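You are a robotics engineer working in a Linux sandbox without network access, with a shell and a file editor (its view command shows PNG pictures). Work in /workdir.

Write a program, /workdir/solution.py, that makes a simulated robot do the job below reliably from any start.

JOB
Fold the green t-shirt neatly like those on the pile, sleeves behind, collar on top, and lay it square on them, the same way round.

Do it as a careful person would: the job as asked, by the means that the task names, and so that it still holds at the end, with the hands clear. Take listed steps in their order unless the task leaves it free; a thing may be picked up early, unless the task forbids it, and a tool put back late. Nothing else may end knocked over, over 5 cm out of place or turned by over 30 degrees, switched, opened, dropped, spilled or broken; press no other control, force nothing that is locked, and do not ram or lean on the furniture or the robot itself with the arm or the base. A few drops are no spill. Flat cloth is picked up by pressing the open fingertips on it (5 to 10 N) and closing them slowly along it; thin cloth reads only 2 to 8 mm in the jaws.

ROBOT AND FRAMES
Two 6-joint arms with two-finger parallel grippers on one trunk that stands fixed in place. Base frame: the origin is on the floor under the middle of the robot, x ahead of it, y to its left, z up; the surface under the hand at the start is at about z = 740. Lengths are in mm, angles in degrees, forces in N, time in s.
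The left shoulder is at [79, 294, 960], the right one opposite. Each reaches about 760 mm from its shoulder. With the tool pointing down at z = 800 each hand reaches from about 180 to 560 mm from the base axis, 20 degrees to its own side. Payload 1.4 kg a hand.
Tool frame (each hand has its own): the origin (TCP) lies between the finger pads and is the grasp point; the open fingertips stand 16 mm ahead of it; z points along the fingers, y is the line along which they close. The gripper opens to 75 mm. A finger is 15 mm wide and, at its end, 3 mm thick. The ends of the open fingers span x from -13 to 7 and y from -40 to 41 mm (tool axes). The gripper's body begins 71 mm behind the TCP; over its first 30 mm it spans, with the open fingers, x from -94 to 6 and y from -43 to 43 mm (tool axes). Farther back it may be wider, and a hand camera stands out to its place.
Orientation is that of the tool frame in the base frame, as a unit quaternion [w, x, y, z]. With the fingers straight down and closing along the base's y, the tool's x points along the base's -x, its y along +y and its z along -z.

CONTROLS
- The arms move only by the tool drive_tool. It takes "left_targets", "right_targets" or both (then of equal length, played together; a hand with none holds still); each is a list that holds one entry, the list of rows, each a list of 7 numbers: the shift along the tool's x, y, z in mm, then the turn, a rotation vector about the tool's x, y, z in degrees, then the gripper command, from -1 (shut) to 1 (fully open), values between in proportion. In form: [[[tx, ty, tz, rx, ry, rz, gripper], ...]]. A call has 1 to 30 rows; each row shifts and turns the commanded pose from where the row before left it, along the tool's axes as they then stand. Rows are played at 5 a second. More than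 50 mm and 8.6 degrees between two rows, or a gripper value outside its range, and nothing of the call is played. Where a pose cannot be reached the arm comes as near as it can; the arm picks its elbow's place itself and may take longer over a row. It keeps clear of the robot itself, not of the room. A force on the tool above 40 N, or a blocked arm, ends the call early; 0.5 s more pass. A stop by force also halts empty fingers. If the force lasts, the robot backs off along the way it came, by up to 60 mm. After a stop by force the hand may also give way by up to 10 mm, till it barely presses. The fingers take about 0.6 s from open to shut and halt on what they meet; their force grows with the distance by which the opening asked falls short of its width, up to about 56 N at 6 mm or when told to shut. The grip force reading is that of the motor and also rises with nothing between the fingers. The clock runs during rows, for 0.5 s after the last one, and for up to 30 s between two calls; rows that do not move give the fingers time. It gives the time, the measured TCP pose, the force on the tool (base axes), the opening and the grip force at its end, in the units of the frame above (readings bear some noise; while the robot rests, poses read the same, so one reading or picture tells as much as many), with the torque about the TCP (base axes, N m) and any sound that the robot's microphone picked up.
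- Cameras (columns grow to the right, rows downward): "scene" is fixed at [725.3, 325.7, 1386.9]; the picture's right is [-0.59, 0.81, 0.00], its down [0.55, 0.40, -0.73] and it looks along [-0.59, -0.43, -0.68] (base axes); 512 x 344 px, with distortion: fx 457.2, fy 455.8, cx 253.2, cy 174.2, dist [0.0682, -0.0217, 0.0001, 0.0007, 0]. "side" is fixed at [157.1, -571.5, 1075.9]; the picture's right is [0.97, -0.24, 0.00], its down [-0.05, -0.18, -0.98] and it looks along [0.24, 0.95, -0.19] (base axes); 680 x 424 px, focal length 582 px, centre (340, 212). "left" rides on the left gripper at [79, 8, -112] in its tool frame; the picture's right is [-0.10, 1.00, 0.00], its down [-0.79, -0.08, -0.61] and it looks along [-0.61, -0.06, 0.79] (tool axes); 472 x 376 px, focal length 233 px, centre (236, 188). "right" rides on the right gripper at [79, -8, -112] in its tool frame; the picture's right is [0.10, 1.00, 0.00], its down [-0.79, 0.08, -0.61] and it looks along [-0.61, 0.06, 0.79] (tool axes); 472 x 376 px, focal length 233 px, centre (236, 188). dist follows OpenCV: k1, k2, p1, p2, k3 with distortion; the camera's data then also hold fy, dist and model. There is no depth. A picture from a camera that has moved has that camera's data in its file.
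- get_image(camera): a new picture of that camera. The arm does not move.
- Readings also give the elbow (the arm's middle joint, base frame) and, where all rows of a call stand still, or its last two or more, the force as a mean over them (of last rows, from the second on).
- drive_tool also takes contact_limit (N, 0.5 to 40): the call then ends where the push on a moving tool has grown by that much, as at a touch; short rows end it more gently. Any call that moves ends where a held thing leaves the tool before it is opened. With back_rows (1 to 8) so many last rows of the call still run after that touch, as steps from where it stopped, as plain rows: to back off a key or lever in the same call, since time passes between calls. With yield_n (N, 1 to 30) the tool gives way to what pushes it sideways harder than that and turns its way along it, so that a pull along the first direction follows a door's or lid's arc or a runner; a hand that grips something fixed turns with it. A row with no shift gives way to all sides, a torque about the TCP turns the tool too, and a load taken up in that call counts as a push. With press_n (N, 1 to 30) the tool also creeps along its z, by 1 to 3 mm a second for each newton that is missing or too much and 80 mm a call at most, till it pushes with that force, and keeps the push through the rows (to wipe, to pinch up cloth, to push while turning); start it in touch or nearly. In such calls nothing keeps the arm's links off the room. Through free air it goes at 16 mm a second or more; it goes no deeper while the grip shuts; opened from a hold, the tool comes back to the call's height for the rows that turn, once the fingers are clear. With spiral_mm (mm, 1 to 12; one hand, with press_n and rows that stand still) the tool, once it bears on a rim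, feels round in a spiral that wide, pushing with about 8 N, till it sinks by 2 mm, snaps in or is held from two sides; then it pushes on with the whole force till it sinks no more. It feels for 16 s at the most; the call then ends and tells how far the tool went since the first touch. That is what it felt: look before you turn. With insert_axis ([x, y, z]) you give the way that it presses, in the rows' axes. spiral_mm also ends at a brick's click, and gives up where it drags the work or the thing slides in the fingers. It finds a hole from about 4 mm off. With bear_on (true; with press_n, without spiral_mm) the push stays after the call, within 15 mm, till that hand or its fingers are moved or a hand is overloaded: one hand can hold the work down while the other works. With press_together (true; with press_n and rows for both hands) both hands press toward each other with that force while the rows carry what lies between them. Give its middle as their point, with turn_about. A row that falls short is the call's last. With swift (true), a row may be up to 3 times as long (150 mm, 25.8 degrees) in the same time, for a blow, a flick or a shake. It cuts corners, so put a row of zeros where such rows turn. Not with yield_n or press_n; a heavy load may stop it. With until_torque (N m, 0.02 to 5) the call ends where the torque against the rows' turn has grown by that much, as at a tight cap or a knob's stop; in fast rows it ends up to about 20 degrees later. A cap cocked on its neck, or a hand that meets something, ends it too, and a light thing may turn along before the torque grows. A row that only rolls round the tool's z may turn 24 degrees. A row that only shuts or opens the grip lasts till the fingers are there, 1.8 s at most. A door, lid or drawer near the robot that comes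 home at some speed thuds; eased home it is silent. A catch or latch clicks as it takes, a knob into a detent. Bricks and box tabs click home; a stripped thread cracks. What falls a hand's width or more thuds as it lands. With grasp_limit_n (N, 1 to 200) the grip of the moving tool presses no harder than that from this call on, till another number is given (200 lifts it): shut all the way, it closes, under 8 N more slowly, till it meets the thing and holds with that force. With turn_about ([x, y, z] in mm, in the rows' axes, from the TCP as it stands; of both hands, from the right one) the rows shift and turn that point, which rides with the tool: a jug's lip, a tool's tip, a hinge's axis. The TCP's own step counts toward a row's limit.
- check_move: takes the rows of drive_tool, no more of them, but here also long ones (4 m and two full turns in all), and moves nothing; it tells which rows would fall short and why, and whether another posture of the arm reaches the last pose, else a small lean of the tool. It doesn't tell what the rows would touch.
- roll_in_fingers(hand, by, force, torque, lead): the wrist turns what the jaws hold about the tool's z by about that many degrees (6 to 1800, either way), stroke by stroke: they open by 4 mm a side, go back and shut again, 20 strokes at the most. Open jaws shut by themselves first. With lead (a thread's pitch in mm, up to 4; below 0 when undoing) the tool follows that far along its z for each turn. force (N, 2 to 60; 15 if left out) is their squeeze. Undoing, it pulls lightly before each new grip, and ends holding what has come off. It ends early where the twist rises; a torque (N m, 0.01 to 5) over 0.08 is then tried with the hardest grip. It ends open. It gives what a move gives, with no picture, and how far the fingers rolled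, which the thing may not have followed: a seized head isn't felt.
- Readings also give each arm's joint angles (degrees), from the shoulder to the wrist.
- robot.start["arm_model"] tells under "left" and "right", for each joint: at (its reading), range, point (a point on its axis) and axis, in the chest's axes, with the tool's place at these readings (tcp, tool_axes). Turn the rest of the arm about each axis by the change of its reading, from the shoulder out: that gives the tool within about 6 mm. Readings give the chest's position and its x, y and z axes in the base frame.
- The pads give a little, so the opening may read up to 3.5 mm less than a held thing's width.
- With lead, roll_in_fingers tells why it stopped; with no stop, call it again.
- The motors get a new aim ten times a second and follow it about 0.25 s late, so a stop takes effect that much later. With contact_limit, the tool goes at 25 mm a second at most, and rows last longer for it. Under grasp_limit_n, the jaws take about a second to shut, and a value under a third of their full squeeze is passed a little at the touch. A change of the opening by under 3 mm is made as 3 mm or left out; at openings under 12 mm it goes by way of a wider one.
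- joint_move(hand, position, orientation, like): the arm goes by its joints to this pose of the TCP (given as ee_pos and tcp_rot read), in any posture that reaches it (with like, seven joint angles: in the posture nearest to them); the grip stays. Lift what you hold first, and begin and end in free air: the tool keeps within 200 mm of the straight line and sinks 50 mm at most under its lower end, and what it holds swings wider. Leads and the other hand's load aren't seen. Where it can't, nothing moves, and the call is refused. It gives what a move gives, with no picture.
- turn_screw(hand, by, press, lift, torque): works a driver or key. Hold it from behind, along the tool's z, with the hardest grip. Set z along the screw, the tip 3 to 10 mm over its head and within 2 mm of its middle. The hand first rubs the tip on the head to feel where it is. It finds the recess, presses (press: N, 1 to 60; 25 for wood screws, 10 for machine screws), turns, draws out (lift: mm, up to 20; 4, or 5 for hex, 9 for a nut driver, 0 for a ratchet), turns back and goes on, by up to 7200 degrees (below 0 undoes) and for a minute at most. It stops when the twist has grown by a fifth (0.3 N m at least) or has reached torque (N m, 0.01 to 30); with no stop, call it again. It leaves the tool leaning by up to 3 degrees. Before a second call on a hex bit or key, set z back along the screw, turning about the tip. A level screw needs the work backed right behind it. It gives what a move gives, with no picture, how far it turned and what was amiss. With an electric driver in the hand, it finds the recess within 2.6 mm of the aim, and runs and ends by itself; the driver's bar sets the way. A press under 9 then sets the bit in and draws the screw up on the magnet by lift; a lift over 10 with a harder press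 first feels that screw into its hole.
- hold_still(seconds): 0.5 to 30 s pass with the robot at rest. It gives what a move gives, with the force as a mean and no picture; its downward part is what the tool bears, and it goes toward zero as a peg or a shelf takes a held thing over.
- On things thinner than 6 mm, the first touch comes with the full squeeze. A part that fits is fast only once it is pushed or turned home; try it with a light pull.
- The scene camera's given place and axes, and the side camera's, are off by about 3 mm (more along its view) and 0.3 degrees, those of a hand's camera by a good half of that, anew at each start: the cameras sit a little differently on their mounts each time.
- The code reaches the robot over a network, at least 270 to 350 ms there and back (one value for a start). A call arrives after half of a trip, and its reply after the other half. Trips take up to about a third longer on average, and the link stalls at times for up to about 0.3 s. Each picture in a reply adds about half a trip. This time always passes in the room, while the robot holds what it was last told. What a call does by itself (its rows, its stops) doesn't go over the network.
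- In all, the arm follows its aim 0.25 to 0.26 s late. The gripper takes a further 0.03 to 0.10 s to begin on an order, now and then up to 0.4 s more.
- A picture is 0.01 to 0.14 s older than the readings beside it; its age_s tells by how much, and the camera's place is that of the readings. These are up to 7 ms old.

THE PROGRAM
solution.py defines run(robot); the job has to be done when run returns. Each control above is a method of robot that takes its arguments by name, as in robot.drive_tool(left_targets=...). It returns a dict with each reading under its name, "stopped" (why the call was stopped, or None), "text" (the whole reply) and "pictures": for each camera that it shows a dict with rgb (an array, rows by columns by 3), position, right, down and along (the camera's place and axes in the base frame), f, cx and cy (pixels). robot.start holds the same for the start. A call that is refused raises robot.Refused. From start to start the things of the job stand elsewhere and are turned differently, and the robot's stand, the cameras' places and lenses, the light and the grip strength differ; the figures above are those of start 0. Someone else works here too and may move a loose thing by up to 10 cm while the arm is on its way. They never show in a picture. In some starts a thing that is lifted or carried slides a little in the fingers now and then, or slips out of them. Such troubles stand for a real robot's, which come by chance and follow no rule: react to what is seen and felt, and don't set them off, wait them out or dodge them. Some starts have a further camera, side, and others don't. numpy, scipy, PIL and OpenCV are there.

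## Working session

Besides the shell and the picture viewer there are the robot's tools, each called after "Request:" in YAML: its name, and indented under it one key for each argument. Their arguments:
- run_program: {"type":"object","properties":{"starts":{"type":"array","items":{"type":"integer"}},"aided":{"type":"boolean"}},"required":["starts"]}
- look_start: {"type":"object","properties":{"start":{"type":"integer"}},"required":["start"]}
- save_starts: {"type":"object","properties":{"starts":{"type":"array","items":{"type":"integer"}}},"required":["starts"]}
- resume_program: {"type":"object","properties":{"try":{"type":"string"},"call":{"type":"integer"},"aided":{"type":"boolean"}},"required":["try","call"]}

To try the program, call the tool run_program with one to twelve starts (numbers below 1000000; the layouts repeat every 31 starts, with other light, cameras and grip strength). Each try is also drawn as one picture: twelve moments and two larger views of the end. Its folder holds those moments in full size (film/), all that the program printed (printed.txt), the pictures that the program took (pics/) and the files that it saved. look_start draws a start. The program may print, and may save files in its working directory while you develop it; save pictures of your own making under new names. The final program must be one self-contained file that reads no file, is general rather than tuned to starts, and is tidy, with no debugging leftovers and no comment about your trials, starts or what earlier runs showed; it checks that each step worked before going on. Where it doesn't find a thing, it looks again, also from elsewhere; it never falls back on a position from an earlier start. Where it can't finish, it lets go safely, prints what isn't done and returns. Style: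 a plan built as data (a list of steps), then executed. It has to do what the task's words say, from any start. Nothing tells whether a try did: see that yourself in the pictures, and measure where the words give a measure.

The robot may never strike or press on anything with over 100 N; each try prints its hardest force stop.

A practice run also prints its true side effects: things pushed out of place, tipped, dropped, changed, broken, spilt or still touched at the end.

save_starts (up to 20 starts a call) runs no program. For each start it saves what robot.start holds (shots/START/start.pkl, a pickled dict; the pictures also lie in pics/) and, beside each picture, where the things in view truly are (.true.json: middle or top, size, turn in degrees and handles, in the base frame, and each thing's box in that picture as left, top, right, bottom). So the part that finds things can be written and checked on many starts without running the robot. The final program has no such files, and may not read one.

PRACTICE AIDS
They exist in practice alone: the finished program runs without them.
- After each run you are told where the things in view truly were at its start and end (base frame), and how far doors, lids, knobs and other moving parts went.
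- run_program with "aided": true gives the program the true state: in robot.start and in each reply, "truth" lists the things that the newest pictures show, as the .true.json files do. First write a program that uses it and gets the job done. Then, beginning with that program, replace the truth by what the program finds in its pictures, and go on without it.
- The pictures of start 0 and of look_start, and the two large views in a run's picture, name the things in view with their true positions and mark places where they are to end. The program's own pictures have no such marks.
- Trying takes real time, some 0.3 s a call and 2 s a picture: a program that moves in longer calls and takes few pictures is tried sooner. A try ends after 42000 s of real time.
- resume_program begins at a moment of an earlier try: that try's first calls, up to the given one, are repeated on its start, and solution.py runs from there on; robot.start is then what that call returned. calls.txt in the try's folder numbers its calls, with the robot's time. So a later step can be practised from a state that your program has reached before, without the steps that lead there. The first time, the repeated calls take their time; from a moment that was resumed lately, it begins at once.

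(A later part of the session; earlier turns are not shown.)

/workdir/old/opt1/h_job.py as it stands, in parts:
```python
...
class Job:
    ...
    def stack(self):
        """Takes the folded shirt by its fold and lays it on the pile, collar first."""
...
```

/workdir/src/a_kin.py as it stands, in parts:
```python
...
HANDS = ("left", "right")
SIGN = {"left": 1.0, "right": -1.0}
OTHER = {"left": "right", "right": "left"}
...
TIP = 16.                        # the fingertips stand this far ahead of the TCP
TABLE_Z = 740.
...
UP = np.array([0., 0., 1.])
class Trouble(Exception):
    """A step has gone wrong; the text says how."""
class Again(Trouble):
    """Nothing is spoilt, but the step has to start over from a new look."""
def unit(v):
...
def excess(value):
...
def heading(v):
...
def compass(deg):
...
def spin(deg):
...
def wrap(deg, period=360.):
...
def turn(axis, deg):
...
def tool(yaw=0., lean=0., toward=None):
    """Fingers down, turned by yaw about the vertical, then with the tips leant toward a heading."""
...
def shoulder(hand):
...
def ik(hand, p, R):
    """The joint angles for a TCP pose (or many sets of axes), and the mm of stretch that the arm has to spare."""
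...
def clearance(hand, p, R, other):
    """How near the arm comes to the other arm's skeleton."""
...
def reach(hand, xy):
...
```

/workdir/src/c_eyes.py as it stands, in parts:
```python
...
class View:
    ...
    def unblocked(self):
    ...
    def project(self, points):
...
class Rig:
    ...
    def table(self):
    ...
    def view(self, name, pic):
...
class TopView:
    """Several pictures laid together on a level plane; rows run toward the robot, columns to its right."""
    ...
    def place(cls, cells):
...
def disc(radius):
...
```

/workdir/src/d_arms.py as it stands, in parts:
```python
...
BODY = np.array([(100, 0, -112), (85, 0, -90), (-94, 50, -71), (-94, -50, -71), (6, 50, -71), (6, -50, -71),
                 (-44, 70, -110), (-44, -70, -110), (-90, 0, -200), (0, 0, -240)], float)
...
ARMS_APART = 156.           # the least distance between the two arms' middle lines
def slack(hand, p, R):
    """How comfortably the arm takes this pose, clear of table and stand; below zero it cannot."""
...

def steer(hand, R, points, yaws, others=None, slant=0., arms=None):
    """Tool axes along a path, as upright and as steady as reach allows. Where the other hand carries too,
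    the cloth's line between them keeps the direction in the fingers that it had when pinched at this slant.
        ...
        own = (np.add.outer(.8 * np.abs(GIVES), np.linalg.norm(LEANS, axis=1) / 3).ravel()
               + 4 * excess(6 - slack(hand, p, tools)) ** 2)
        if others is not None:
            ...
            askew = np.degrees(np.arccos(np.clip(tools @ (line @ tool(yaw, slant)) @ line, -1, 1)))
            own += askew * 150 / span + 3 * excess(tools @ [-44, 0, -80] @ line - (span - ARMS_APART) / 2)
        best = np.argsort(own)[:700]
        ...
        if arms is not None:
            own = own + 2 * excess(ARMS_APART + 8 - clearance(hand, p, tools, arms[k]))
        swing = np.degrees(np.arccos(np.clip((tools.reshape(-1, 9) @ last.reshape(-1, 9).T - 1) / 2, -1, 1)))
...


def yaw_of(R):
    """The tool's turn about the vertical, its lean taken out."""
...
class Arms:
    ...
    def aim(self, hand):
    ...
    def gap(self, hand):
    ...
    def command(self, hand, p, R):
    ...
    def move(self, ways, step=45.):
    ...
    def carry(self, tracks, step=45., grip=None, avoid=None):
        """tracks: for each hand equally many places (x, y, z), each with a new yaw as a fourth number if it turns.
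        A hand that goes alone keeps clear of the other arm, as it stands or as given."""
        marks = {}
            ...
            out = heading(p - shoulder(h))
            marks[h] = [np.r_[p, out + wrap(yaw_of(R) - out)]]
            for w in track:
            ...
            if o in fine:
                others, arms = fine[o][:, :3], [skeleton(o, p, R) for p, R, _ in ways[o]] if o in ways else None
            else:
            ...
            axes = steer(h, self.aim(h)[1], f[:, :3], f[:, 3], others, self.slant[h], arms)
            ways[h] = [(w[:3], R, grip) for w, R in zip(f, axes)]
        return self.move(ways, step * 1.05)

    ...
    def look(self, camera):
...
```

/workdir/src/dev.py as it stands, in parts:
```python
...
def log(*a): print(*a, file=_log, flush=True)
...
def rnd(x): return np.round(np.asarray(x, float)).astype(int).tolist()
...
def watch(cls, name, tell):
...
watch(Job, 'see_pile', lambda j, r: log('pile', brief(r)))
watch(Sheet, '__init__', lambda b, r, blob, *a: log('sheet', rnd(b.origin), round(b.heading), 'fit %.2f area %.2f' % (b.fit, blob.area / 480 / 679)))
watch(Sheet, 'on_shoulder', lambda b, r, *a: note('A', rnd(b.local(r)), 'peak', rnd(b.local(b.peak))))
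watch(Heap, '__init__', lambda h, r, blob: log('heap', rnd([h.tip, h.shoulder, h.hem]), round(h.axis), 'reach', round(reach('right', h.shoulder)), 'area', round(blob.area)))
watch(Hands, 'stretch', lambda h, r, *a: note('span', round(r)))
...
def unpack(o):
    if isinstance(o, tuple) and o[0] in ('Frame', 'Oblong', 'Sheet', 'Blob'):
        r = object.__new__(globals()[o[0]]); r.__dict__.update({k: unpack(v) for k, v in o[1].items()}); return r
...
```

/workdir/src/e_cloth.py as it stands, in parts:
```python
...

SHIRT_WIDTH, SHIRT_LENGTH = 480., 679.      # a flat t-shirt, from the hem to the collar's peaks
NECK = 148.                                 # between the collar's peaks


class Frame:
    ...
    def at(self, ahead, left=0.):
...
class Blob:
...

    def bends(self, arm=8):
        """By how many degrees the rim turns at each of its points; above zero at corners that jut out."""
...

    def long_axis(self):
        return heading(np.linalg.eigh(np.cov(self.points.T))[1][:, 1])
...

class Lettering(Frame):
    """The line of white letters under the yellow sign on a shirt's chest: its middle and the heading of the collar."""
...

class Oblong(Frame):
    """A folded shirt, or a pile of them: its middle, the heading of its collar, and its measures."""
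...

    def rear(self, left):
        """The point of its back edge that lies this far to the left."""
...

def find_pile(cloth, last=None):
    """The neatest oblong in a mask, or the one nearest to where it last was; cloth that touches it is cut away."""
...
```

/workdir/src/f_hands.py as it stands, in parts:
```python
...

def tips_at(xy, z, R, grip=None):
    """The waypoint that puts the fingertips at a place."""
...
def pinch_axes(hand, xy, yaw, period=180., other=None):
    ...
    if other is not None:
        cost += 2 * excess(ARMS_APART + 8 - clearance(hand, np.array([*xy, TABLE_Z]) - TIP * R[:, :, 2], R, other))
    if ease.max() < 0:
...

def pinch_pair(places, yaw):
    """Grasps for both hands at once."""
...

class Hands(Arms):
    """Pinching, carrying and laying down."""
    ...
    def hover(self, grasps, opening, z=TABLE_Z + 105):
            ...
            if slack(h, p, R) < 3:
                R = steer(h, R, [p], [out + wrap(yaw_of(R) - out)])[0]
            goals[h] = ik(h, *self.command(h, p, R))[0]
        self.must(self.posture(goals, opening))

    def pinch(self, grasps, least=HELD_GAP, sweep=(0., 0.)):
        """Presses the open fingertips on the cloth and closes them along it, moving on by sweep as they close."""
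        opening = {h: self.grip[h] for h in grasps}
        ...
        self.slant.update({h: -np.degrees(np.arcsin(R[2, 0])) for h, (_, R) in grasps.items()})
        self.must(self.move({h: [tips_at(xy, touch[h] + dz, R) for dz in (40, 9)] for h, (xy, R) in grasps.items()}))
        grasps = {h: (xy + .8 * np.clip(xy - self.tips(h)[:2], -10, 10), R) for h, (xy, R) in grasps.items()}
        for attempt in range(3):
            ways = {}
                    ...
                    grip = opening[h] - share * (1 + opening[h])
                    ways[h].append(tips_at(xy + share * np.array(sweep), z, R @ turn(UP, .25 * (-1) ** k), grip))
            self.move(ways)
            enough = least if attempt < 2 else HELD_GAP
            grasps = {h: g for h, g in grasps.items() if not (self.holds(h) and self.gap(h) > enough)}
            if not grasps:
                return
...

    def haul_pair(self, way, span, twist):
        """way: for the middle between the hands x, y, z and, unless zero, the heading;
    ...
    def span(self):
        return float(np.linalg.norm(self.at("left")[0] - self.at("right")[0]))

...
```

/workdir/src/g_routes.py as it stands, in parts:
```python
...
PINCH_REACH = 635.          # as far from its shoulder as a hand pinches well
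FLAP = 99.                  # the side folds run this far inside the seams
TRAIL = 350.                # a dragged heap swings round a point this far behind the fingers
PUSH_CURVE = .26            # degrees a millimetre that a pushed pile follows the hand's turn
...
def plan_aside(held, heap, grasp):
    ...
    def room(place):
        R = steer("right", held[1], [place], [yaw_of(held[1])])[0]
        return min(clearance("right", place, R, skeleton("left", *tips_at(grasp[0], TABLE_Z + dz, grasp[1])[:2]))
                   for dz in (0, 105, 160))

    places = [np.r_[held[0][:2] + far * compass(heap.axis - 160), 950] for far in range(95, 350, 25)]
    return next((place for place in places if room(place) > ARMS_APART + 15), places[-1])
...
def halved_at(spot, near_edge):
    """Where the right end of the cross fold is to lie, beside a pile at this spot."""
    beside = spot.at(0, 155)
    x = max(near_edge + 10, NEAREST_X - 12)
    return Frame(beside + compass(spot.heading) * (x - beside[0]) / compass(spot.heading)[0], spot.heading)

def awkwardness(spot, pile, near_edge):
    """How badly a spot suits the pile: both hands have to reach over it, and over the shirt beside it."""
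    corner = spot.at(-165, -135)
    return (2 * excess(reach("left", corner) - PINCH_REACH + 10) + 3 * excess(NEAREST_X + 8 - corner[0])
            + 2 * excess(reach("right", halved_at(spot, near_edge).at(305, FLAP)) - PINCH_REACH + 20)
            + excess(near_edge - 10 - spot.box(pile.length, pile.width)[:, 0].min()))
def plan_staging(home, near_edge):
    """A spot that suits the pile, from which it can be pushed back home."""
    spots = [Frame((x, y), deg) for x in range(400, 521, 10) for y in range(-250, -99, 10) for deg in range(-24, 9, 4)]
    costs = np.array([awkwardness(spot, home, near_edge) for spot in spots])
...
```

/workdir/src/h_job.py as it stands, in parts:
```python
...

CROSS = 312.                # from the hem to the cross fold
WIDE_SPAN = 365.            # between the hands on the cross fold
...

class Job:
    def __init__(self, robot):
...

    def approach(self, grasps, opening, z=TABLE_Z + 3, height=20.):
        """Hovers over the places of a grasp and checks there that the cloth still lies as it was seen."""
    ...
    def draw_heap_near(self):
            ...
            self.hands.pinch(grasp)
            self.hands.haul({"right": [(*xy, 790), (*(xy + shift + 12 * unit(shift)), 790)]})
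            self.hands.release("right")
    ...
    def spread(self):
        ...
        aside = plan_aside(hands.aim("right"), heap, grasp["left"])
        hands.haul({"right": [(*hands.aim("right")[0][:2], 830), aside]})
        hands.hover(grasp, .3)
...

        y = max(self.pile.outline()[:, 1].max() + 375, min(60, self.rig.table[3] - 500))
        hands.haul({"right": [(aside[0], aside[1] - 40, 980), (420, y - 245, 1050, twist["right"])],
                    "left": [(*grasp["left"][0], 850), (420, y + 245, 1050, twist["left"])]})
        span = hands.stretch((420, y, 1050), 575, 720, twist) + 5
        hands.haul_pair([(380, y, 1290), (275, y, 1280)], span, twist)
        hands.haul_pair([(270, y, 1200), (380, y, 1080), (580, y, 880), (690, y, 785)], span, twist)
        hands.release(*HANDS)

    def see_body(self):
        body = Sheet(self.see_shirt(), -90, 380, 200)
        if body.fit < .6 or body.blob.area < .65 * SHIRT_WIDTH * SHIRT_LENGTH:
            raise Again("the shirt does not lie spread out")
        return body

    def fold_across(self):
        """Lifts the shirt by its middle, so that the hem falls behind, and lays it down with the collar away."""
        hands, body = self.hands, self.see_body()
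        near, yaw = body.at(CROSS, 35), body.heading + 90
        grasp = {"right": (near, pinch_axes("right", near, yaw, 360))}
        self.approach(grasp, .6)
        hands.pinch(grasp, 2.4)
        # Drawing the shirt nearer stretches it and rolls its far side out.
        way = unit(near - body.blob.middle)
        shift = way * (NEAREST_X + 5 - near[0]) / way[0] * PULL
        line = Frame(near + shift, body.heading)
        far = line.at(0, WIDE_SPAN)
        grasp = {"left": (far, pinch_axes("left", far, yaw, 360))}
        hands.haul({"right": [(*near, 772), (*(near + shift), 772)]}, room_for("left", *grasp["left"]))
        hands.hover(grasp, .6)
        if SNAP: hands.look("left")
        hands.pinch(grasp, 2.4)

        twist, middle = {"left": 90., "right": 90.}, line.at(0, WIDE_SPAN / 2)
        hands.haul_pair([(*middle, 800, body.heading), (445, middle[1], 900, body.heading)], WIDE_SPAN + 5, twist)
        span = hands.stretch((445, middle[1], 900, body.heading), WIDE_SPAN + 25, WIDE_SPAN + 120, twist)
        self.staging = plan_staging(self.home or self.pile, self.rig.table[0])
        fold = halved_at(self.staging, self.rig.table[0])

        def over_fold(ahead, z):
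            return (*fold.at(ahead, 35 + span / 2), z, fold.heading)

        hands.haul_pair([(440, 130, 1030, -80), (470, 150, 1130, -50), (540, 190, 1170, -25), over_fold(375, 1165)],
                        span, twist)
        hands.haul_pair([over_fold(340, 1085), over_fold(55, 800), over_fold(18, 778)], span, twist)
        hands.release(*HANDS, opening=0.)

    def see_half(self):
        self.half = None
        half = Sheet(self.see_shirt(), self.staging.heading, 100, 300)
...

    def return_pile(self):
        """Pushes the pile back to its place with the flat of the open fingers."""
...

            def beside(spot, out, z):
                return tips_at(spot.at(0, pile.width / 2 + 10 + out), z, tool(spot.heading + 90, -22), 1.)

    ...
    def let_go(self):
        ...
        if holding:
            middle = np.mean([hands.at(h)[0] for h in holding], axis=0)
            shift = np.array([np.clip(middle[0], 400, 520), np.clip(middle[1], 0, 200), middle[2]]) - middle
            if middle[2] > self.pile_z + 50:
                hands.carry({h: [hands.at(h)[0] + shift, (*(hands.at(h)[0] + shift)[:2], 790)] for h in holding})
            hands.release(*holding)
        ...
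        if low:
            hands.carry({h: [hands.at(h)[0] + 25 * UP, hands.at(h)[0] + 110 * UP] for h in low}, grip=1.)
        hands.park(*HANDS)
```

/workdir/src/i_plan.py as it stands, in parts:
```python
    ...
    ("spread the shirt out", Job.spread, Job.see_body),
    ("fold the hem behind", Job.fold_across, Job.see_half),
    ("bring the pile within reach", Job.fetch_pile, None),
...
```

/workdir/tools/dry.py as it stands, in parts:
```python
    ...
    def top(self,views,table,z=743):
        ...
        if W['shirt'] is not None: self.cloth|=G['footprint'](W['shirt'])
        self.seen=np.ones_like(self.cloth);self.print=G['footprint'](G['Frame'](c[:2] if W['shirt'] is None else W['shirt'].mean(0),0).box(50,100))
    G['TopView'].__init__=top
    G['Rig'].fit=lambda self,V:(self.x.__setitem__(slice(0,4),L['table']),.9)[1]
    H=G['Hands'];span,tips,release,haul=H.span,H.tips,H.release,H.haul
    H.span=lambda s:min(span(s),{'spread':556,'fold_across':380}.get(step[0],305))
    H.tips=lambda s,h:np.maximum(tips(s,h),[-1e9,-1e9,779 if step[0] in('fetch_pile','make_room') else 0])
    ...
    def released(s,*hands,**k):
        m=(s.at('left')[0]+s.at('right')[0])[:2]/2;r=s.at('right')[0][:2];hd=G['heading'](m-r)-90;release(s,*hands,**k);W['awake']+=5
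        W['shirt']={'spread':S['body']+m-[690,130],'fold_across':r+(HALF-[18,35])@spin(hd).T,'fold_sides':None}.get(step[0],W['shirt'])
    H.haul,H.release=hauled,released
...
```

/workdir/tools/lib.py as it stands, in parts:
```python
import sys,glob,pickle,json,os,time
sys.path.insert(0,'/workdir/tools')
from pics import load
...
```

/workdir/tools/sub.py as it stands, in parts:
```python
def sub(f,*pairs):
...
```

```bash
cd /workdir && cat > /tmp/ed.py <<'EOF'
import sys; sys.path.insert(0,'/workdir/tools')
from sub import sub
f='/workdir/src/e_cloth.py';s=open(f).read()
a=s.index('class Lettering');b=s.index('class Oblong')
s=s[:a]+'''def read_lettering(view, sign, z):
    """The line of white letters under the yellow sign on a shirt's chest, as a frame that heads for the collar;
    None if the picture does not show all of it."""
    near = sign + np.stack(np.mgrid[-140:140, -140:140], -1)
    uv = view.project(np.float32(np.dstack([near, np.full(near.shape[:2], z)])))
    seen = cv2.remap(np.uint8(view.unblocked()), uv, None, cv2.INTER_NEAREST) > 0
    blue = cv2.remap(np.float32(view.rgb[..., 2]), uv, None, cv2.INTER_LINEAR, borderMode=cv2.BORDER_REPLICATE) + 4
    ink = near[seen & (blue > 1.45 * cv2.morphologyEx(blue, cv2.MORPH_OPEN, disc(15)))]
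    if len(ink) < 600:
        return None
    line = max((Frame(sign - below * compass(deg), deg) for deg in range(0, 360, 6) for below in (44, 54, 64)),
               key=lambda frame: np.sum(outside_box(ink[::5], frame, 24, 190) < 0))
    for _ in range(3):
        letters = ink[outside_box(ink, line, 36, 210) < 0]
        if len(letters) < 600:
            return None
        upward = heading(np.linalg.eigh(np.cov(letters.T))[1][:, 0])
        ends = np.percentile(line.local(letters), [1, 99], axis=0)
        line = Frame(line.at(*ends.mean(0)), line.heading + wrap(upward - line.heading, 180))
    whole = seen[outside_box(near, line, 30, 190) < 0].all() and 140 < np.ptp(ends[:, 1]) < 195
    return line if whole else None


class Shirt(Frame):
    """A shirt that lies face up, whole or folded, measured from the middle of its lettering."""

    def __init__(self, blob, readings):
        upward = np.median([compass(line.heading) for line in readings], axis=0)
        super().__init__(np.median([line.origin for line in readings], axis=0), heading(upward))
        self.blob = blob

    def room(self, ahead, left, deg):
        """How far the cloth goes on from a point of the shirt, toward a heading against the collar's."""
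        steps = np.arange(600.)
        beyond = self.blob.outside(self.at(ahead, left) + steps[:, None] * compass(self.heading + deg)) > 0
        return float(steps[beyond.argmax()])


'''+s[b:]
a=s.index('    def bends(');b=s.index('    def long_axis');s=s[:a]+s[b:]
a=s.index('    def rear(');b=s.index('def find_pile');s=s[:a].rstrip()+'\n\n\n'+s[b:]
s=s.replace('''SHIRT_WIDTH, SHIRT_LENGTH = 480., 679.      # a flat t-shirt, from the hem to the collar's peaks
NECK = 148.                                 # between the collar's peaks
''','''# A flat t-shirt, from the middle of its lettering: to the side seams, the hem and the collar's peaks.
SEAM, HEM, PEAK = 240., 412., 266.
''')
open(f,'w').write(s)

f='/workdir/src/f_hands.py';s=open(f).read()
a=s.index('def pinch_pair');b=s.index('class Hands');s=s[:a]+s[b:];open(f,'w').write(s)
sub(f,('''    def pinch(self, grasps, least=HELD_GAP, sweep=(0., 0.)):
        """Presses the open fingertips on the cloth and closes them along it, moving on by sweep as they close."""''',
'''    def pinch(self, grasps, least=HELD_GAP, onward=(0., 0.)):
        """Presses the open fingertips on the cloth and closes them along it.
        If the jaws then read less than least, they try again, a step onward."""'''),
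('tips_at(xy + share * np.array(sweep), z,','tips_at(xy, z,'),
('''            grasps = {h: g for h, g in grasps.items() if not (self.holds(h) and self.gap(h) > enough)}
''','''            grasps = {h: g for h, g in grasps.items() if not (self.holds(h) and self.gap(h) > enough)}
'''),
('''                                 for h, (xy, R) in grasps.items()}))
        raise Again''','''                                 for h, (xy, R) in grasps.items()}))
            grasps = {h: (xy + onward, R) for h, (xy, R) in grasps.items()}
        raise Again'''),
('''    def haul_pair(''','''    def join(self, hand, grasp, opening, **options):
        """The other hand holds the cloth already; it leans out of the way, and this one pinches too."""
        held = OTHER[hand]
        self.haul({held: [(*self.tips(held)[:2], TABLE_Z + 30, yaw_of(self.aim(held)[1]))]}, room_for(hand, *grasp))
        self.hover({hand: grasp}, opening)
        self.pinch({hand: grasp}, **options)

    def haul_pair('''))
EOF
python3 /tmp/ed.py; grep -n "def pinch" -A32 src/f_hands.py | sed -n 20,70p; for f in runs/03[013]_start*/log.txt; do grep -h pinched $f; done | head -0; python3 - <<'EOF'
import re,glob,numpy as np
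# slide at the pinch: reading minus command, against reach and lean
rows=[]
for f in glob.glob('/workdir/runs/03[013]_start*/log.txt'):
    for l in open(f):
        if ' n11 ' in l and re.search(r'g[0-9]\.\d',l):
            for h,p,lean,e,F,g in re.findall(r'\| (.) \[([^\]]*)\] l(\d+) e\[([^\]]*)\] F\[([^\]]*)\] g([\d.]+)',l):
                p=np.array(eval(p));e=np.array(eval(e));F=np.array(eval(F));r=p[:2]-[60,300 if h=='l' else -300];R=np.linalg.norm(r);u=r/R
                if p[2]<775: rows.append((R,int(lean),e[:2]@u,(e[1]*u[0]-e[0]*u[1])*(1 if h=='l' else -1),e[2],F[2],float(g)))
rows=np.array(sorted(rows))
for lo in range(150,700,50):
    k=(rows[:,0]>=lo)&(rows[:,0]<lo+50)
    if k.any(): print(lo,k.sum(),rows[k].mean(0).round(1),rows[k].std(0).round(1)[2:5])
EOF
```

```text
36-
37-class Hands(Arms):
38-    """Pinching, carrying and laying down."""
39-
40-    def holds(self, hand):
41-        return self.grip[hand] < -.9 and HELD_GAP < self.gap(hand) < 20
42-
43-    def tips(self, hand):
44-        p, R = self.at(hand)
45-        return p + TIP * R[:, 2]
46-
47-    def must(self, done):
48-        if not done and self.reply["stopped"]:
49-            raise Trouble("a move was stopped: %s" % self.reply["stopped"])
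--
64:    def pinch(self, grasps, least=HELD_GAP, onward=(0., 0.)):
65-        """Presses the open fingertips on the cloth and closes them along it.
66-        If the jaws then read less than least, they try again, a step onward."""
67-        opening = {h: self.grip[h] for h in grasps}
68-        touch = {h: TABLE_Z + 3 - min(FINGERTIPS @ R[2]) for h, (_, R) in grasps.items()}
69-        self.slant.update({h: -np.degrees(np.arcsin(R[2, 0])) for h, (_, R) in grasps.items()})
70-        self.must(self.move({h: [tips_at(xy, touch[h] + dz, R) for dz in (40, 9)] for h, (xy, R) in grasps.items()}))
71-        grasps = {h: (xy + .8 * np.clip(xy - self.tips(h)[:2], -10, 10), R) for h, (xy, R) in grasps.items()}
72-        for attempt in range(3):
73-            ways = {}
74-            for h, (xy, R) in grasps.items():
75-                # The farther an arm is stretched, the softer it is, and the deeper it has to aim.
76-                z = touch[h] - np.clip((reach(h, xy) / 100) ** 2, 5, 15) * (1 + attempt / 4)
77-                ways[h] = [tips_at(xy, step, R) for step in np.linspace(touch[h] + 9, z, 4)[1:]]
78-                for k, share in enumerate(np.minimum(np.arange(1, 9) / 7, 1)):
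79-                    grip = opening[h] - share * (1 + opening[h])
80-                    ways[h].append(tips_at(xy, z, R @ turn(UP, .25 * (-1) ** k), grip))
81-            self.move(ways)
82-            enough = least if attempt < 2 else HELD_GAP
83-            grasps = {h: g for h, g in grasps.items() if not (self.holds(h) and self.gap(h) > enough)}
84-            if not grasps:
85-                return
86-            self.must(self.move({h: [tips_at(xy, touch[h] + dz, R, opening[h]) for dz in (-3, 0, 3, 9)]
87-                                 for h, (xy, R) in grasps.items()}))
88-            grasps = {h: (xy + onward, R) for h, (xy, R) in grasps.items()}
89-        raise Again("the fingers did not get hold of the cloth")
90-
91-    def haul(self, tracks, avoid=None):
92-        """Carries cloth along the tracks and checks that it is still held."""
93-        done = self.carry(tracks, avoid=avoid)
94-        if not all(self.holds(h) for h in tracks):
95-            raise Trouble("the cloth slipped out of the fingers")
96-        self.must(done)
200 1 [249.9  29.    5.6   0.7   7.    3.    6.2] [0. 0. 0.]
250 7 [274.3   9.6  10.    1.4   8.9   8.6   5.1] [4.  7.1 2.4]
300 7 [322.9   4.6   5.9  -3.1  11.9   7.4   5.2] [1.6 2.9 1.6]
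350 10 [368.9   1.    5.4  -1.2  13.4   6.8   3.8] [3.4 3.4 1.9]
400 4 [ 4.212e+02  1.000e+00  5.400e+00 -1.000e-01  1.500e+01  6.000e+00
  3.900e+00] [2.5 4.8 2.4]
450 12 [479.6   1.2   3.8  -1.4  17.1   5.5   5.9] [1.3 1.3 2.2]
500 4 [523.5  12.8   5.1   1.2  18.2   5.2   5.7] [1.1 2.6 3.1]
550 8 [ 5.822e+02  2.810e+01  8.300e+00 -4.000e-01  1.600e+01  3.500e+00
  5.800e+00] [0.9 1.5 1.7]
600 7 [615.3  36.    9.4  -0.9  18.    3.6   5.1] [2.2 1.5 2.7]
```

```bash
cd /workdir && cat > /tmp/ed.py <<'EOF'
import sys; sys.path.insert(0,'/workdir/tools')
from sub import sub
sub('/workdir/src/d_arms.py',
('"""Tool axes along a path, as upright','"""Tool axes along a path of the fingertips, as upright'),
('excess(6 - slack(hand, p, tools))','excess(6 - slack(hand, p - TIP * tools[..., 2], tools))'),
('excess(tools @ [-44, 0, -80] @ line','excess(tools @ [-44, 0, -80 - TIP] @ line'),
('''2 * excess(ARMS_APART + 8 - clearance(hand, p, tools, arms[k]))''','''crowding(clearance(hand, p - TIP * tools[..., 2], tools, arms[k]))'''),
('def steer(','''def crowding(distance):
    """The cost of the arms coming this near to each other."""
    return 2 * excess(ARMS_APART + 6 - distance) + .8 * excess(ARMS_APART + 26 - distance)


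def steer('''),
('''for each hand equally many places (x, y, z), each with a new yaw as a fourth number if it turns.
        A hand''','''for each hand equally many places (x, y, z) of the fingertips, each with a new yaw as a fourth
        number if it turns. A hand'''),
('marks[h] = [np.r_[p, out','marks[h] = [np.r_[p + TIP * R[:, 2], out'),
('ways[h] = [(w[:3], R, grip) for','ways[h] = [(w[:3] - TIP * R[:, 2], R, grip) for'),
('ways[o]] if o in ways else None','ways[o]] if o in ways else None'))
sub('/workdir/src/f_hands.py',
('cost += 2 * excess(ARMS_APART + 8 - clearance(hand, np.array([*xy, TABLE_Z]) - TIP * R[:, :, 2], R, other))','cost += crowding(clearance(hand, np.array([*xy, TABLE_Z]) - TIP * R[:, :, 2], R, other))'),
('R = steer(h, R, [p], [out','R = steer(h, R, [np.r_[xy, z]], [out'),
('goals[h] = ik(h, *self.command(h, p, R))[0]','goals[h] = ik(h, *self.command(h, *tips_at(xy, z, R)[:2]))[0]'),
('np.linalg.norm(self.at("left")[0] - self.at("right")[0])','np.linalg.norm(self.tips("left") - self.tips("right"))'),
('TABLE_Z + 30, yaw_of(self.aim(held)[1])','TABLE_Z + 16, yaw_of(self.aim(held)[1])'))
sub('/workdir/src/g_routes.py',
('FLAP = 99.                  # the side folds run this far inside the seams\n','CREASE = -94.               # the cross fold runs this far from the lettering\nSIDE = 141.                 # the side folds run this far from the shirt\'s middle\nSHOULDER = 214.             # there, this far above the lettering, the hem lies under the shoulder\n'),
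('clearance("right", place, R, skel','clearance("right", place - TIP * R[:, 2], R, skel'),
('heap.axis - 160), 950]','heap.axis - 160), 935]'),
('''    """Where the right end of the cross fold is to lie, beside a pile at this spot."""
    beside = spot.at(0, 155)
    x = max(near_edge + 10, NEAREST_X - 12)
''','''    """Where the middle of the cross fold is to lie, beside a pile at this spot."""
    beside = spot.at(0, 195 + SEAM)
    x = max(near_edge + 35, NEAREST_X + 10) - SIDE * compass(spot.heading)[1]
'''),
('''    corner = spot.at(-165, -135)
    return (2 * excess(reach("left", corner) - PINCH_REACH + 10) + 3 * excess(NEAREST_X + 8 - corner[0])
            + 2 * excess(reach("right", halved_at(spot, near_edge).at(305, FLAP)) - PINCH_REACH + 20)''',
'''    corner = spot.at(-165, -120)
    return (2 * excess(reach("left", corner) - PINCH_REACH) + 3 * excess(NEAREST_X + 15 - corner[0])
            + 2 * excess(reach("right", halved_at(spot, near_edge).at(SHOULDER - CREASE, -SIDE)) - PINCH_REACH + 15)'''),
('for deg in range(-24, 9, 4)]','for deg in range(-20, 1, 4)]'))

f='/workdir/src/h_job.py';s=open(f).read()
a=s.index('CROSS = 312');b=s.index('class Job');s=s[:a]+'''INSET = 33.                 # the hands hold the cross fold this far inside its ends
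TURN_Z = 292.               # from this height the hands fold the hanging shirt back over its far flap


'''+s[b:]
a=s.index('    def see_body');b=s.index('    def return_pile')
s=s[:a]+'''    def see_body(self):
        body = self.read_shirt(self.see_shirt(), -90, TABLE_Z + 5)
        if (abs(wrap(body.heading + 90)) > 30 or body.room(0, 0, 180) < HEM - 70
                or min(body.room(CREASE, 0, deg) for deg in (90, -90)) < SIDE):
            raise Again("the shirt does not lie spread out")
        return body

    def straighten(self):
        """Draws the spread shirt nearer by its near side; that pulls it square and rolls its far side out."""
        hands, body = self.hands, self.see_body()
        corner = body.blob.extreme(body.heading - 135, body.at(-HEM, -SEAM), 150)
        places = {"left": corner + spin(body.heading) @ [45, 36], "right": body.at(150, 30 - SEAM)}
        grasps = {h: (xy, pinch_axes(h, xy, -90 * SIGN[h], 360)) for h, xy in places.items()}
        self.approach(grasps, .3)
        hands.pinch(grasps)
        x = max(NEAREST_X + 4, self.rig.table[0] + 25)
        hands.haul({h: [(*xy, TABLE_Z + 16), (x - 4, xy[1] + SIGN[h] * 12, TABLE_Z + 16)] for h, xy in places.items()})
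        hands.release(*HANDS, opening=0.)

    def fold_across(self):
        """Lifts the shirt by its middle, so that the hem falls behind, and lays it down with the collar away."""
        hands, body = self.hands, self.see_body()
        near = body.at(CREASE, INSET - min(body.room(CREASE, 0, -90), SEAM))
        wanted = min(body.room(CREASE, 0, 90), SEAM) - INSET
        far = next(xy for xy in (body.at(CREASE, wanted - less) for less in range(0, 400, 5))
                   if reach("left", xy) < PINCH_REACH + 20)
        grasps = {h: (xy, pinch_axes(h, xy, body.heading + 90, 360)) for h, xy in (("right", near), ("left", far))}
        twist = {h: yaw_of(R) - body.heading for h, (_, R) in grasps.items()}
        self.approach({"right": grasps["right"]}, .6)
        hands.pinch({"right": grasps["right"]}, 2.4)
        hands.join("left", grasps["left"], .6, least=2.4)

        middle, span = (near + far) / 2, np.linalg.norm(far - near)
        raised = (445, middle[1], 890, body.heading + 22)
        hands.haul_pair([(*middle, 785, body.heading + 3), raised], span + 10, twist)
        span = hands.stretch(raised, span + 30, span + 120, twist)
        self.staging = plan_staging(self.home or self.pile, self.rig.table[0])
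        fold = halved_at(self.staging, self.rig.table[0])

        def over_fold(ahead, z):
            return (*fold.at(ahead, span / 2 + INSET - SEAM - 15), z, fold.heading)

        hands.haul_pair([(455, 140, 1050, -55), (490, 170, 1130, -38), (560, 200, 1160, -22), over_fold(375, 1160)],
                        span, twist)
        hands.haul_pair([over_fold(340, 1078), over_fold(60, 792), over_fold(20, 762)], span, twist)
        hands.release(*HANDS, opening=0.)

    def see_half(self):
        half = self.read_shirt(self.see_shirt(), self.staging.heading, TABLE_Z + 9)
        if abs(wrap(half.heading)) > 50 or max(abs(half.room(0, left, 180) + CREASE) for left in (-SIDE, 0)) > 45:
            raise Again("the shirt does not lie folded in half")
        self.half = half

    def fetch_pile(self):
        """Slides the pile, under the open fingertips, to where both hands reach over it."""
        for _ in range(3):
            pile = self.see_pile()
            if np.linalg.norm(pile.origin - self.staging.origin) < 45:
                return
            self.slide(pile, self.staging)
        raise Trouble("the pile does not follow the hand")

    def slide(self, pile, goal):
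        hands = self.hands
        # The soft arm trails its aim, in place and in turn.
        beyond = goal.origin + 22 * unit(goal.origin - pile.origin)
        way = np.linspace([*pile.origin, pile.heading], [*beyond, goal.heading + .35 * (goal.heading - pile.heading)], 7)
        for lean in range(0, 50, 5):
            axes = [tool(deg, lean) for deg in way[:, 2]]
            if min(slack("right", *tips_at(w[:2], self.pile_z + dz, R)[:2])
                   for w, R in zip(way, axes) for dz in (-28, 40)) > 3:
                break
        self.approach({"right": (pile.origin, axes[0])}, 1., self.pile_z)
        self.home = self.home or pile
        for z in np.arange(self.pile_z - 2, TABLE_Z - 20, -12):
            hands.must(hands.move({"right": [tips_at(pile.origin, dz, axes[0]) for dz in (z + 12, z)]}, 25.))
            if hands.tips("right")[2] - z > 18:
                break
        self.pile_z, self.pile = hands.tips("right")[2], pile.placed(goal)
        hands.must(hands.move({"right": [tips_at(w[:2], self.pile_z - 26, R) for w, R in zip(way, axes)]}, 22.))
        here, R = hands.tips("right")[:2], hands.at("right")[1]
        hands.must(hands.move({"right": [tips_at(here, self.pile_z + dz, R) for dz in (-10, 8, 70)]}))

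    def fold_sides(self):
        """Lifts the halved shirt by its right fold line, so that flap and sleeve fall behind,
        lays its left flap on the pile and folds the rest over it."""
        self.see_half()
        hands, pile, half = self.hands, self.pile, self.half
        below = half.room(0, -SIDE, 180)
        places = {"left": half.at(16 - below, -SIDE), "right": half.at(min(SHOULDER, half.room(0, -SIDE, 0) - 22), -SIDE)}
        grasps = {h: (xy, pinch_axes(h, xy, half.heading, 360)) for h, xy in places.items()}
        twist = {h: yaw_of(R) - half.heading - 90 for h, (_, R) in grasps.items()}
        self.approach({"left": grasps["left"]}, .6)
        hands.pinch({"left": grasps["left"]}, 2.4)
        hands.join("right", grasps["right"], .8, least=4.5, onward=-14 * compass(half.heading))
        self.half = None

        middle, span = (places["left"] + places["right"]) / 2, np.linalg.norm(places["left"] - places["right"])
        raised = (410, middle[1] + 20, 935, half.heading + 85)
        hands.haul_pair([(*middle, 805, half.heading + 90), raised], span + 5, twist)
        span = hands.stretch(raised, span + 25, span + 110, twist) - 4
        back = 16 - (below + PEAK) / 2

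        def over_pile(left, height, askew=0.):
            shoulder_at = pile.at(back + span, left)
            return (*(shoulder_at - span / 2 * compass(pile.heading - askew)), self.pile_z + height,
                    pile.heading - askew + 90)

        hands.haul_pair([(405, middle[1], 1195, half.heading + 85), over_pile(100, 502, 12), over_pile(-55, 497, 24)],
                        span, twist)
        hands.haul_pair([over_pile(20, 412, 14), over_pile(131, TURN_Z)], span, twist)
        hands.haul_pair([over_pile(*way) for way in ((51, 213), (-15, 113), (-38, 66), (-108, 33), (-120, 20))],
                        span, twist)
        hands.release(*HANDS)

    def see_stack(self):
        self.see_pile()

'''+s[b:]
open(f,'w').write(s)
sub(f,('''    def approach(self''','''    def read_shirt(self, blob, collar, z):
        """Finds the lettering on a shirt; if no picture shows all of it, a hand goes to look from right above."""
        sign = TopView.place(np.argwhere(self.top(z).print & blob.mask)[:, ::-1])
        if len(sign) < 60:
            raise Again("the shirt does not lie face up")
        sign = np.median(sign, axis=0)
        readings = [line for line in (read_lettering(v, sign, z) for v in self.views) if line]
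        if not readings:
            spot = sign - 52 * compass(collar)
            hand = "left" if spot[1] > 0 else "right"
            out = heading(spot - shoulder(hand)[:2])
            yaw = out + wrap(collar - out, 180)
            self.hands.park(*HANDS)
            self.hands.hover({hand: (spot - 15 * compass(yaw), tool(yaw))}, 1., z + 270)
            self.views.append(self.hands.look(hand))
            readings = [read_lettering(self.views[-1], sign, z)]
        if not readings[0]:
            raise Again("the shirt's lettering was not made out")
        return Shirt(blob, readings)

    def approach(self'''),
('[(*xy, 790), (*(xy + shift + 12 * unit(shift)), 790)]','[(*xy, 774), (*(xy + shift + 12 * unit(shift)), 774)]'),
('[(*hands.aim("right")[0][:2], 830), aside]','[(*xy, 816), aside]'),
('y = max(self.pile.outline()[:, 1].max() + 375, min(60, self.rig.table[3] - 500))','y = max(self.pile.outline()[:, 1].max() + 375, min(90, self.rig.table[3] - 350))'),
('aside[1] - 40, 980), (420, y - 245, 1050, twist["right"])]','aside[1] - 40, 965), (420, y - 245, 1036, twist["right"])]'),
('[0], 850), (420, y + 245, 1050, twist["left"])]','[0], 835), (420, y + 245, 1036, twist["left"])]'),
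('hands.stretch((420, y, 1050), 575,','hands.stretch((420, y, 1036), 570,'),
('[(380, y, 1290), (275, y, 1280)]','[(392, y, 1284), (287, y, 1272)]'),
('[(270, y, 1200), (380, y, 1080), (580, y, 880), (690, y, 785)]','[(280, y, 1188), (385, y, 1066), (588, y, 867), (701, y, 773)]'),
('''            middle = np.mean([hands.at(h)[0] for h in holding], axis=0)''','''            middle = np.mean([hands.tips(h) for h in holding], axis=0)'''),
('[hands.at(h)[0] + shift, (*(hands.at(h)[0] + shift)[:2], 790)]','[hands.tips(h) + shift, (*(hands.tips(h) + shift)[:2], 775)]'),
('[hands.at(h)[0] + 25 * UP, hands.at(h)[0] + 110 * UP]','[hands.tips(h) + 25 * UP, hands.tips(h) + 110 * UP]'),
('''            def beside(spot, out, z):
                return tips_at(spot.at(0, pile.width''','''            def beside(spot, out, z):
                return tips_at(spot.at(0, pile.width'''))
sub('/workdir/src/i_plan.py',('''    ("fold the hem behind"''','''    ("pull it straight", Job.straighten, Job.see_body),
    ("fold the hem behind"'''))
f='/workdir/src/dev.py';s=open(f).read()
a=s.index('watch(Sheet, \'__init__\'');b=s.index('watch(Heap')
s=s[:a]+'''watch(Shirt, '__init__', lambda b, r, blob, lines: log('shirt', rnd(b.origin), '%.1f' % b.heading, 'n%d' % len(lines), 'sides', [b.room(CREASE + 20, 0, d) for d in (-90, 90)], 'back', [b.room(0, l, 180) for l in (-SIDE, 0, SIDE)], 'front', [b.room(0, l, 0) for l in (-SIDE, -76, 0, 76, SIDE)]))
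'''+s[b:];s=s.replace("'Sheet', 'Blob'","'Shirt', 'Blob'");open(f,'w').write(s)
sub('/workdir/tools/dry.py',
("        W['shirt']={'spread':S['body']+m-[690,130],'fold_across':r+(HALF-[18,35])@spin(hd).T,'fold_sides':None}.get(step[0],W['shirt'])",
"""        F=G['Frame']
        if step[0]=='spread': W['text']=F(m+[-166,-93],-93.5);W['shirt']=W['text'].origin+BODY(200)@spin(-93.5).T
        if step[0]=='straighten': W['text']=F((r[0]+208,W['text'].origin[1]),-90);W['shirt']=W['text'].origin+BODY(238)@spin(-90).T
        if step[0]=='fold_across': W['shirt']=r+(HALF-[18,20])@spin(hd).T;W['text']=F(F(r,hd).at(76,220),hd)
        if step[0]=='fold_sides': W['shirt']=None"""),
("LAY[19]","BODY=lambda w:np.array([(-410,-232),(20,-235),(10,-290),(110,-320),(220,-240),(262,-74),(235,0),(200,w),(-400,w)],float)\nLAY[19]"),
("    H=G['Hands'];","    G['read_lettering']=lambda v,sign,z:W['text'] if hasattr(v,'call') and v.call>=G['_calls'][0]-1 and len(W.get('dummy',''))==0 and W.get('hov')==v.call-1 or step[0] in('spread',) else None\n    hov=G['Hands'].hover\n    def hovered(s,*a,**k): hov(s,*a,**k);W['hov']=G['_calls'][0]\n    G['Hands'].hover=hovered\n    H=G['Hands'];"),
("'fold_across':380","'fold_across':412"),("v.call>=G['_calls'][0]-1 and len(W.get('dummy',''))==0 and W.get('hov')==v.call-1","W.get('hov')==v.call-1"),
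("c[:2] if W['shirt'] is None else W['shirt'].mean(0),0)","c[:2] if W['shirt'] is None or 'text' not in W else W['text'].at(52),0)"))
EOF
python3 /tmp/ed.py && tools/build.sh 'LAST=8' && python3 tools/dry.py 0 11 19 2>&1 | tail -8; sed -n '/== straighten/,$p' /tmp/dry/x_start0/log.txt | grep -v ' n[0-9]*   *$' | cut -c1-230
```

```text
0 sim 234 awake 108 cpu 7 ['fold_sides:c197 NEAR 145', 'fold_sides:c198 NEAR 150'] staging [520, -220] -20.0;   home [30, 241] -35
11 sim 237 awake 108 cpu 7 [] staging [500, -230] -20.0;   home [40, 405] -28
19 sim 257 awake 108 cpu 8 [] staging [450, -200] -16.0;   home [83, 166] -23
== straighten
pile [493, -439] 6 L347 W276 neck4 fill0.97
shirt [525, -2] -93.5 n1 sides [237.0, 201.0] back [410.0, 406.0, 403.0] front [247.0, 265.0, 236.0, 223.0, 211.0]
c106 95s r0 n10      | l [352, 374, 861] l0 e[0, 0, 0] F[0, 0, -2] g48.8 | r [306, -139, 861] l0 e[0, 0, 0] F[1, 0, 0] g48.8
c108 97s r0 n3      | l [352, 374, 768] l0 e[0, 0, 0] F[0, 0, -2] g48.8 | r [306, -139, 768] l0 e[0, 0, 0] F[1, 0, 0] g48.8
c109 100s r0 n11      | l [352, 374, 750] l0 e[0, 0, 0] F[0, 0, -2] g6.0 | r [306, -139, 750] l0 e[0, 0, 0] F[1, 0, 0] g6.0
pinched [('left', [352, 374], -90, [0, 0], 6.0), ('right', [306, -139], 90, [0, 0], 6.0)]
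c110 102s r0 n5      | l [240, 386, 772] l0 e[0, 0, 0] F[0, 0, -2] g6.0 | r [240, -151, 772] l0 e[0, 0, 0] F[1, 0, 0] g6.0
c111 103s r0 n5      | l [240, 386, 842] l0 e[0, 0, 0] F[0, 0, -2] g37.5 | r [240, -151, 842] l0 e[0, 0, 0] F[1, 0, 0] g37.5
c112 107s r0 n14      | r [295, -470, 1031] l9 e[0, 0, 0] F[1, 0, 0] g75.0
c116 112s r0 n11      | l [439, 96, 1107] l28 e[0, 0, 0] F[0, 0, -2] g75.0 | r [373, -529, 1089] l28 e[0, 0, 0] F[1, 0, 0] g75.0
pile [493, -439] 6 L347 W276 neck4 fill0.97
shirt [448, -2] -90.0 n1 sides [237.0, 240.0] back [410.0, 408.0, 404.0] front [246.0, 263.0, 237.0, 225.0, 215.0]
CHECKPOINT 5 call 130 wall 3
== fold_across
pile [493, -439] 6 L347 W276 neck4 fill0.97
shirt [448, -2] -90.0 n1 sides [237.0, 240.0] back [410.0, 408.0, 404.0] front [246.0, 263.0, 237.0, 225.0, 215.0]
c132 123s r0 n6      | r [250, 92, 860] l14 e[0, 0, 0] F[1, 0, 0] g60.0
c134 125s r0 n3      | r [250, 92, 771] l14 e[0, 0, 0] F[1, 0, 0] g60.0
c135 128s r0 n11      | r [250, 92, 747] l14 e[0, 0, 0] F[1, 0, 0] g6.0
pinched [('right', [246, 92], 0, [0, 0], 6.0)]
c136 129s r0 n4      | r [250, 86, 770] l28 e[0, 0, 0] F[1, 0, 0] g6.0
c137 132s r0 n7      | l [645, 92, 857] l40 e[0, 0, 0] F[0, 0, -2] g60.0
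c138 133s r0 n3      | l [645, 92, 769] l40 e[0, 0, 0] F[0, 0, -2] g60.0
c139 136s r0 n11      | l [645, 92, 745] l39 e[0, 0, 0] F[0, 0, -2] g6.0
pinched [('left', [655, 92], 0, [0, 0], 6.0)]
c140 138s r0 n6      | l [629, 168, 902] l40 e[0, 0, 0] F[0, 0, -2] g6.0 | r [255, 9, 905] l22 e[0, 0, 0] F[1, 0, 0] g6.0
c141 139s r0 n1      | l [638, 172, 902] l40 e[0, 0, 0] F[0, 0, -2] g6.0 | r [246, 5, 905] l22 e[0, 0, 0] F[1, 0, 0] g6.0
# span 412
c142 143s r0 n18      | l [701, 369, 1164] l75 e[0, 0, 0] F[0, 0, -2] g6.0 | r [564, -22, 1167] l62 e[0, 0, 0] F[1, 0, 0] g6.0
c143 147s r0 n15      | l [372, 489, 773] l46 e[0, 0, 0] F[0, 0, -2] g6.0 | r [241, 108, 778] l0 e[0, 0, 0] F[1, 0, 0] g6.0
c144 149s r0 n5      | l [372, 489, 843] l46 e[0, 0, 0] F[0, 0, -2] g37.5 | r [241, 108, 848] l0 e[0, 0, 0] F[1, 0, 0] g37.5
c145 152s r0 n13      | r [295, -470, 1031] l9 e[0, 0, 0] F[1, 0, 0] g75.0
c149 156s r0 n7      | l [439, 96, 1107] l28 e[0, 0, 0] F[0, 0, -2] g75.0 | r [373, -529, 1089] l28 e[0, 0, 0] F[1, 0, 0] g75.0
pile [493, -439] 6 L347 W276 neck4 fill0.97
shirt [384, 292] -19.0 n1 sides [240.0, 231.0] back [95.0, 95.0, 95.0] front [240.0, 273.0, 246.0, 273.0, 238.0]
CHECKPOINT 6 call 163 wall 5
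# staging [520, -220] -20.0
== fetch_pile
pile [493, -439] 6 L347 W276 neck4 fill0.97
c165 168s r0 n6      | r [493, -436, 897] l7 e[0, 0, 0] F[1, 0, 0] g75.0
c167 170s r0 n5      | r [493, -439, 793] l0 e[0, 0, 0] F[1, 0, 0] g75.0
c168 171s r0 n2      | r [493, -439, 781] l0 e[0, 0, 0] F[1, 0, 0] g75.0
c169 172s r0 n2      | r [493, -439, 769] l0 e[0, 0, 0] F[1, 0, 0] g75.0
c170 176s r0 n13      | r [523, -198, 769] l0 e[0, 0, 0] F[1, 0, 0] g75.0
c171 177s r0 n4      | r [523, -198, 865] l0 e[0, 0, 0] F[1, 0, 0] g75.0
c172 180s r0 n7      | r [295, -470, 1031] l9 e[0, 0, 0] F[1, 0, 0] g75.0
pile [521, -198] -28 L351 W275 neck3 fill0.95
CHECKPOINT 7 call 187 wall 5
== fold_sides
pile [521, -198] -28 L351 W275 neck3 fill0.95
shirt [384, 292] -19.0 n1 sides [240.0, 231.0] back [95.0, 95.0, 95.0] front [240.0, 273.0, 246.0, 273.0, 238.0]
c192 194s r0 n4      | l [265, 183, 861] l5 e[0, 0, 0] F[0, 0, -2] g60.0
c194 195s r0 n3      | l [265, 183, 769] l5 e[0, 0, 0] F[0, 0, -2] g60.0
c195 198s r0 n11      | l [265, 183, 755] l5 e[0, 0, 0] F[0, 0, -2] g6.0
pinched [('left', [264, 184], -19, [0, 0], 6.0)]
c196 199s r0 n2      | l [266, 186, 772] l11 e[0, 0, 0] F[0, 0, -2] g6.0
c197 202s r0 n8  NEAR 145    | r [529, 89, 856] l48 e[0, 0, 0] F[1, 0, 0] g67.5
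c198 203s r0 n3  NEAR 150    | r [531, 89, 769] l40 e[0, 0, 0] F[1, 0, 0] g67.5
c199 206s r0 n11      | r [531, 89, 745] l39 e[0, 0, 0] F[1, 0, 0] g6.0
pinched [('right', [541, 89], -4, [0, 0], 6.0)]
c200 208s r0 n6      | l [276, 219, 951] l11 e[0, 0, 0] F[0, 0, -2] g6.0 | r [534, 94, 946] l48 e[0, 0, 0] F[1, 0, 0] g6.0
c201 209s r0 n1      | l [267, 223, 951] l11 e[0, 0, 0] F[0, 0, -2] g6.0 | r [543, 90, 946] l48 e[0, 0, 0] F[1, 0, 0] g6.0
c202 210s r0 n1      | l [257, 227, 951] l11 e[0, 0, 0] F[0, 0, -2] g6.0 | r [554, 85, 946] l48 e[0, 0, 0] F[1, 0, 0] g6.0
# span 305
c203 215s r0 n21      | l [418, -65, 1280] l75 e[0, 0, 0] F[0, 0, -2] g6.0 | r [600, -314, 1276] l89 e[0, 0, 0] F[1, 0, 0] g6.0
c204 218s r0 n10      | l [428, -1, 1083] l43 e[0, 0, 0] F[0, 0, -2] g6.0 | r [689, -150, 1078] l65 e[0, 0, 0] F[1, 0, 0] g6.0
c205 221s r0 n13      | l [318, -219, 813] l25 e[0, 0, 0] F[0, 0, -2] g6.0 | r [575, -366, 811] l40 e[0, 0, 0] F[1, 0, 0] g6.0
c206 223s r0 n5      | l [317, -217, 879] l24 e[0, 0, 0] F[0, 0, -2] g30.0 | r [575, -366, 881] l40 e[0, 0, 0] F[1, 0, 0] g30.0
c207 226s r0 n9      | r [295, -470, 1031] l9 e[0, 0, 0] F[1, 0, 0] g75.0
c211 229s r0 n7      | l [439, 96, 1107] l28 e[0, 0, 0] F[0, 0, -2] g75.0 | r [373, -529, 1089] l28 e[0, 0, 0] F[1, 0, 0] g75.0
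pile [523, -198] -29 L348 W277 neck4 fill0.97
CHECKPOINT 8 call 222 wall 7
# stack [523, -198] -29 L348 W277 neck4 fill0.97
# home [30, 241] -35
wall 7
```

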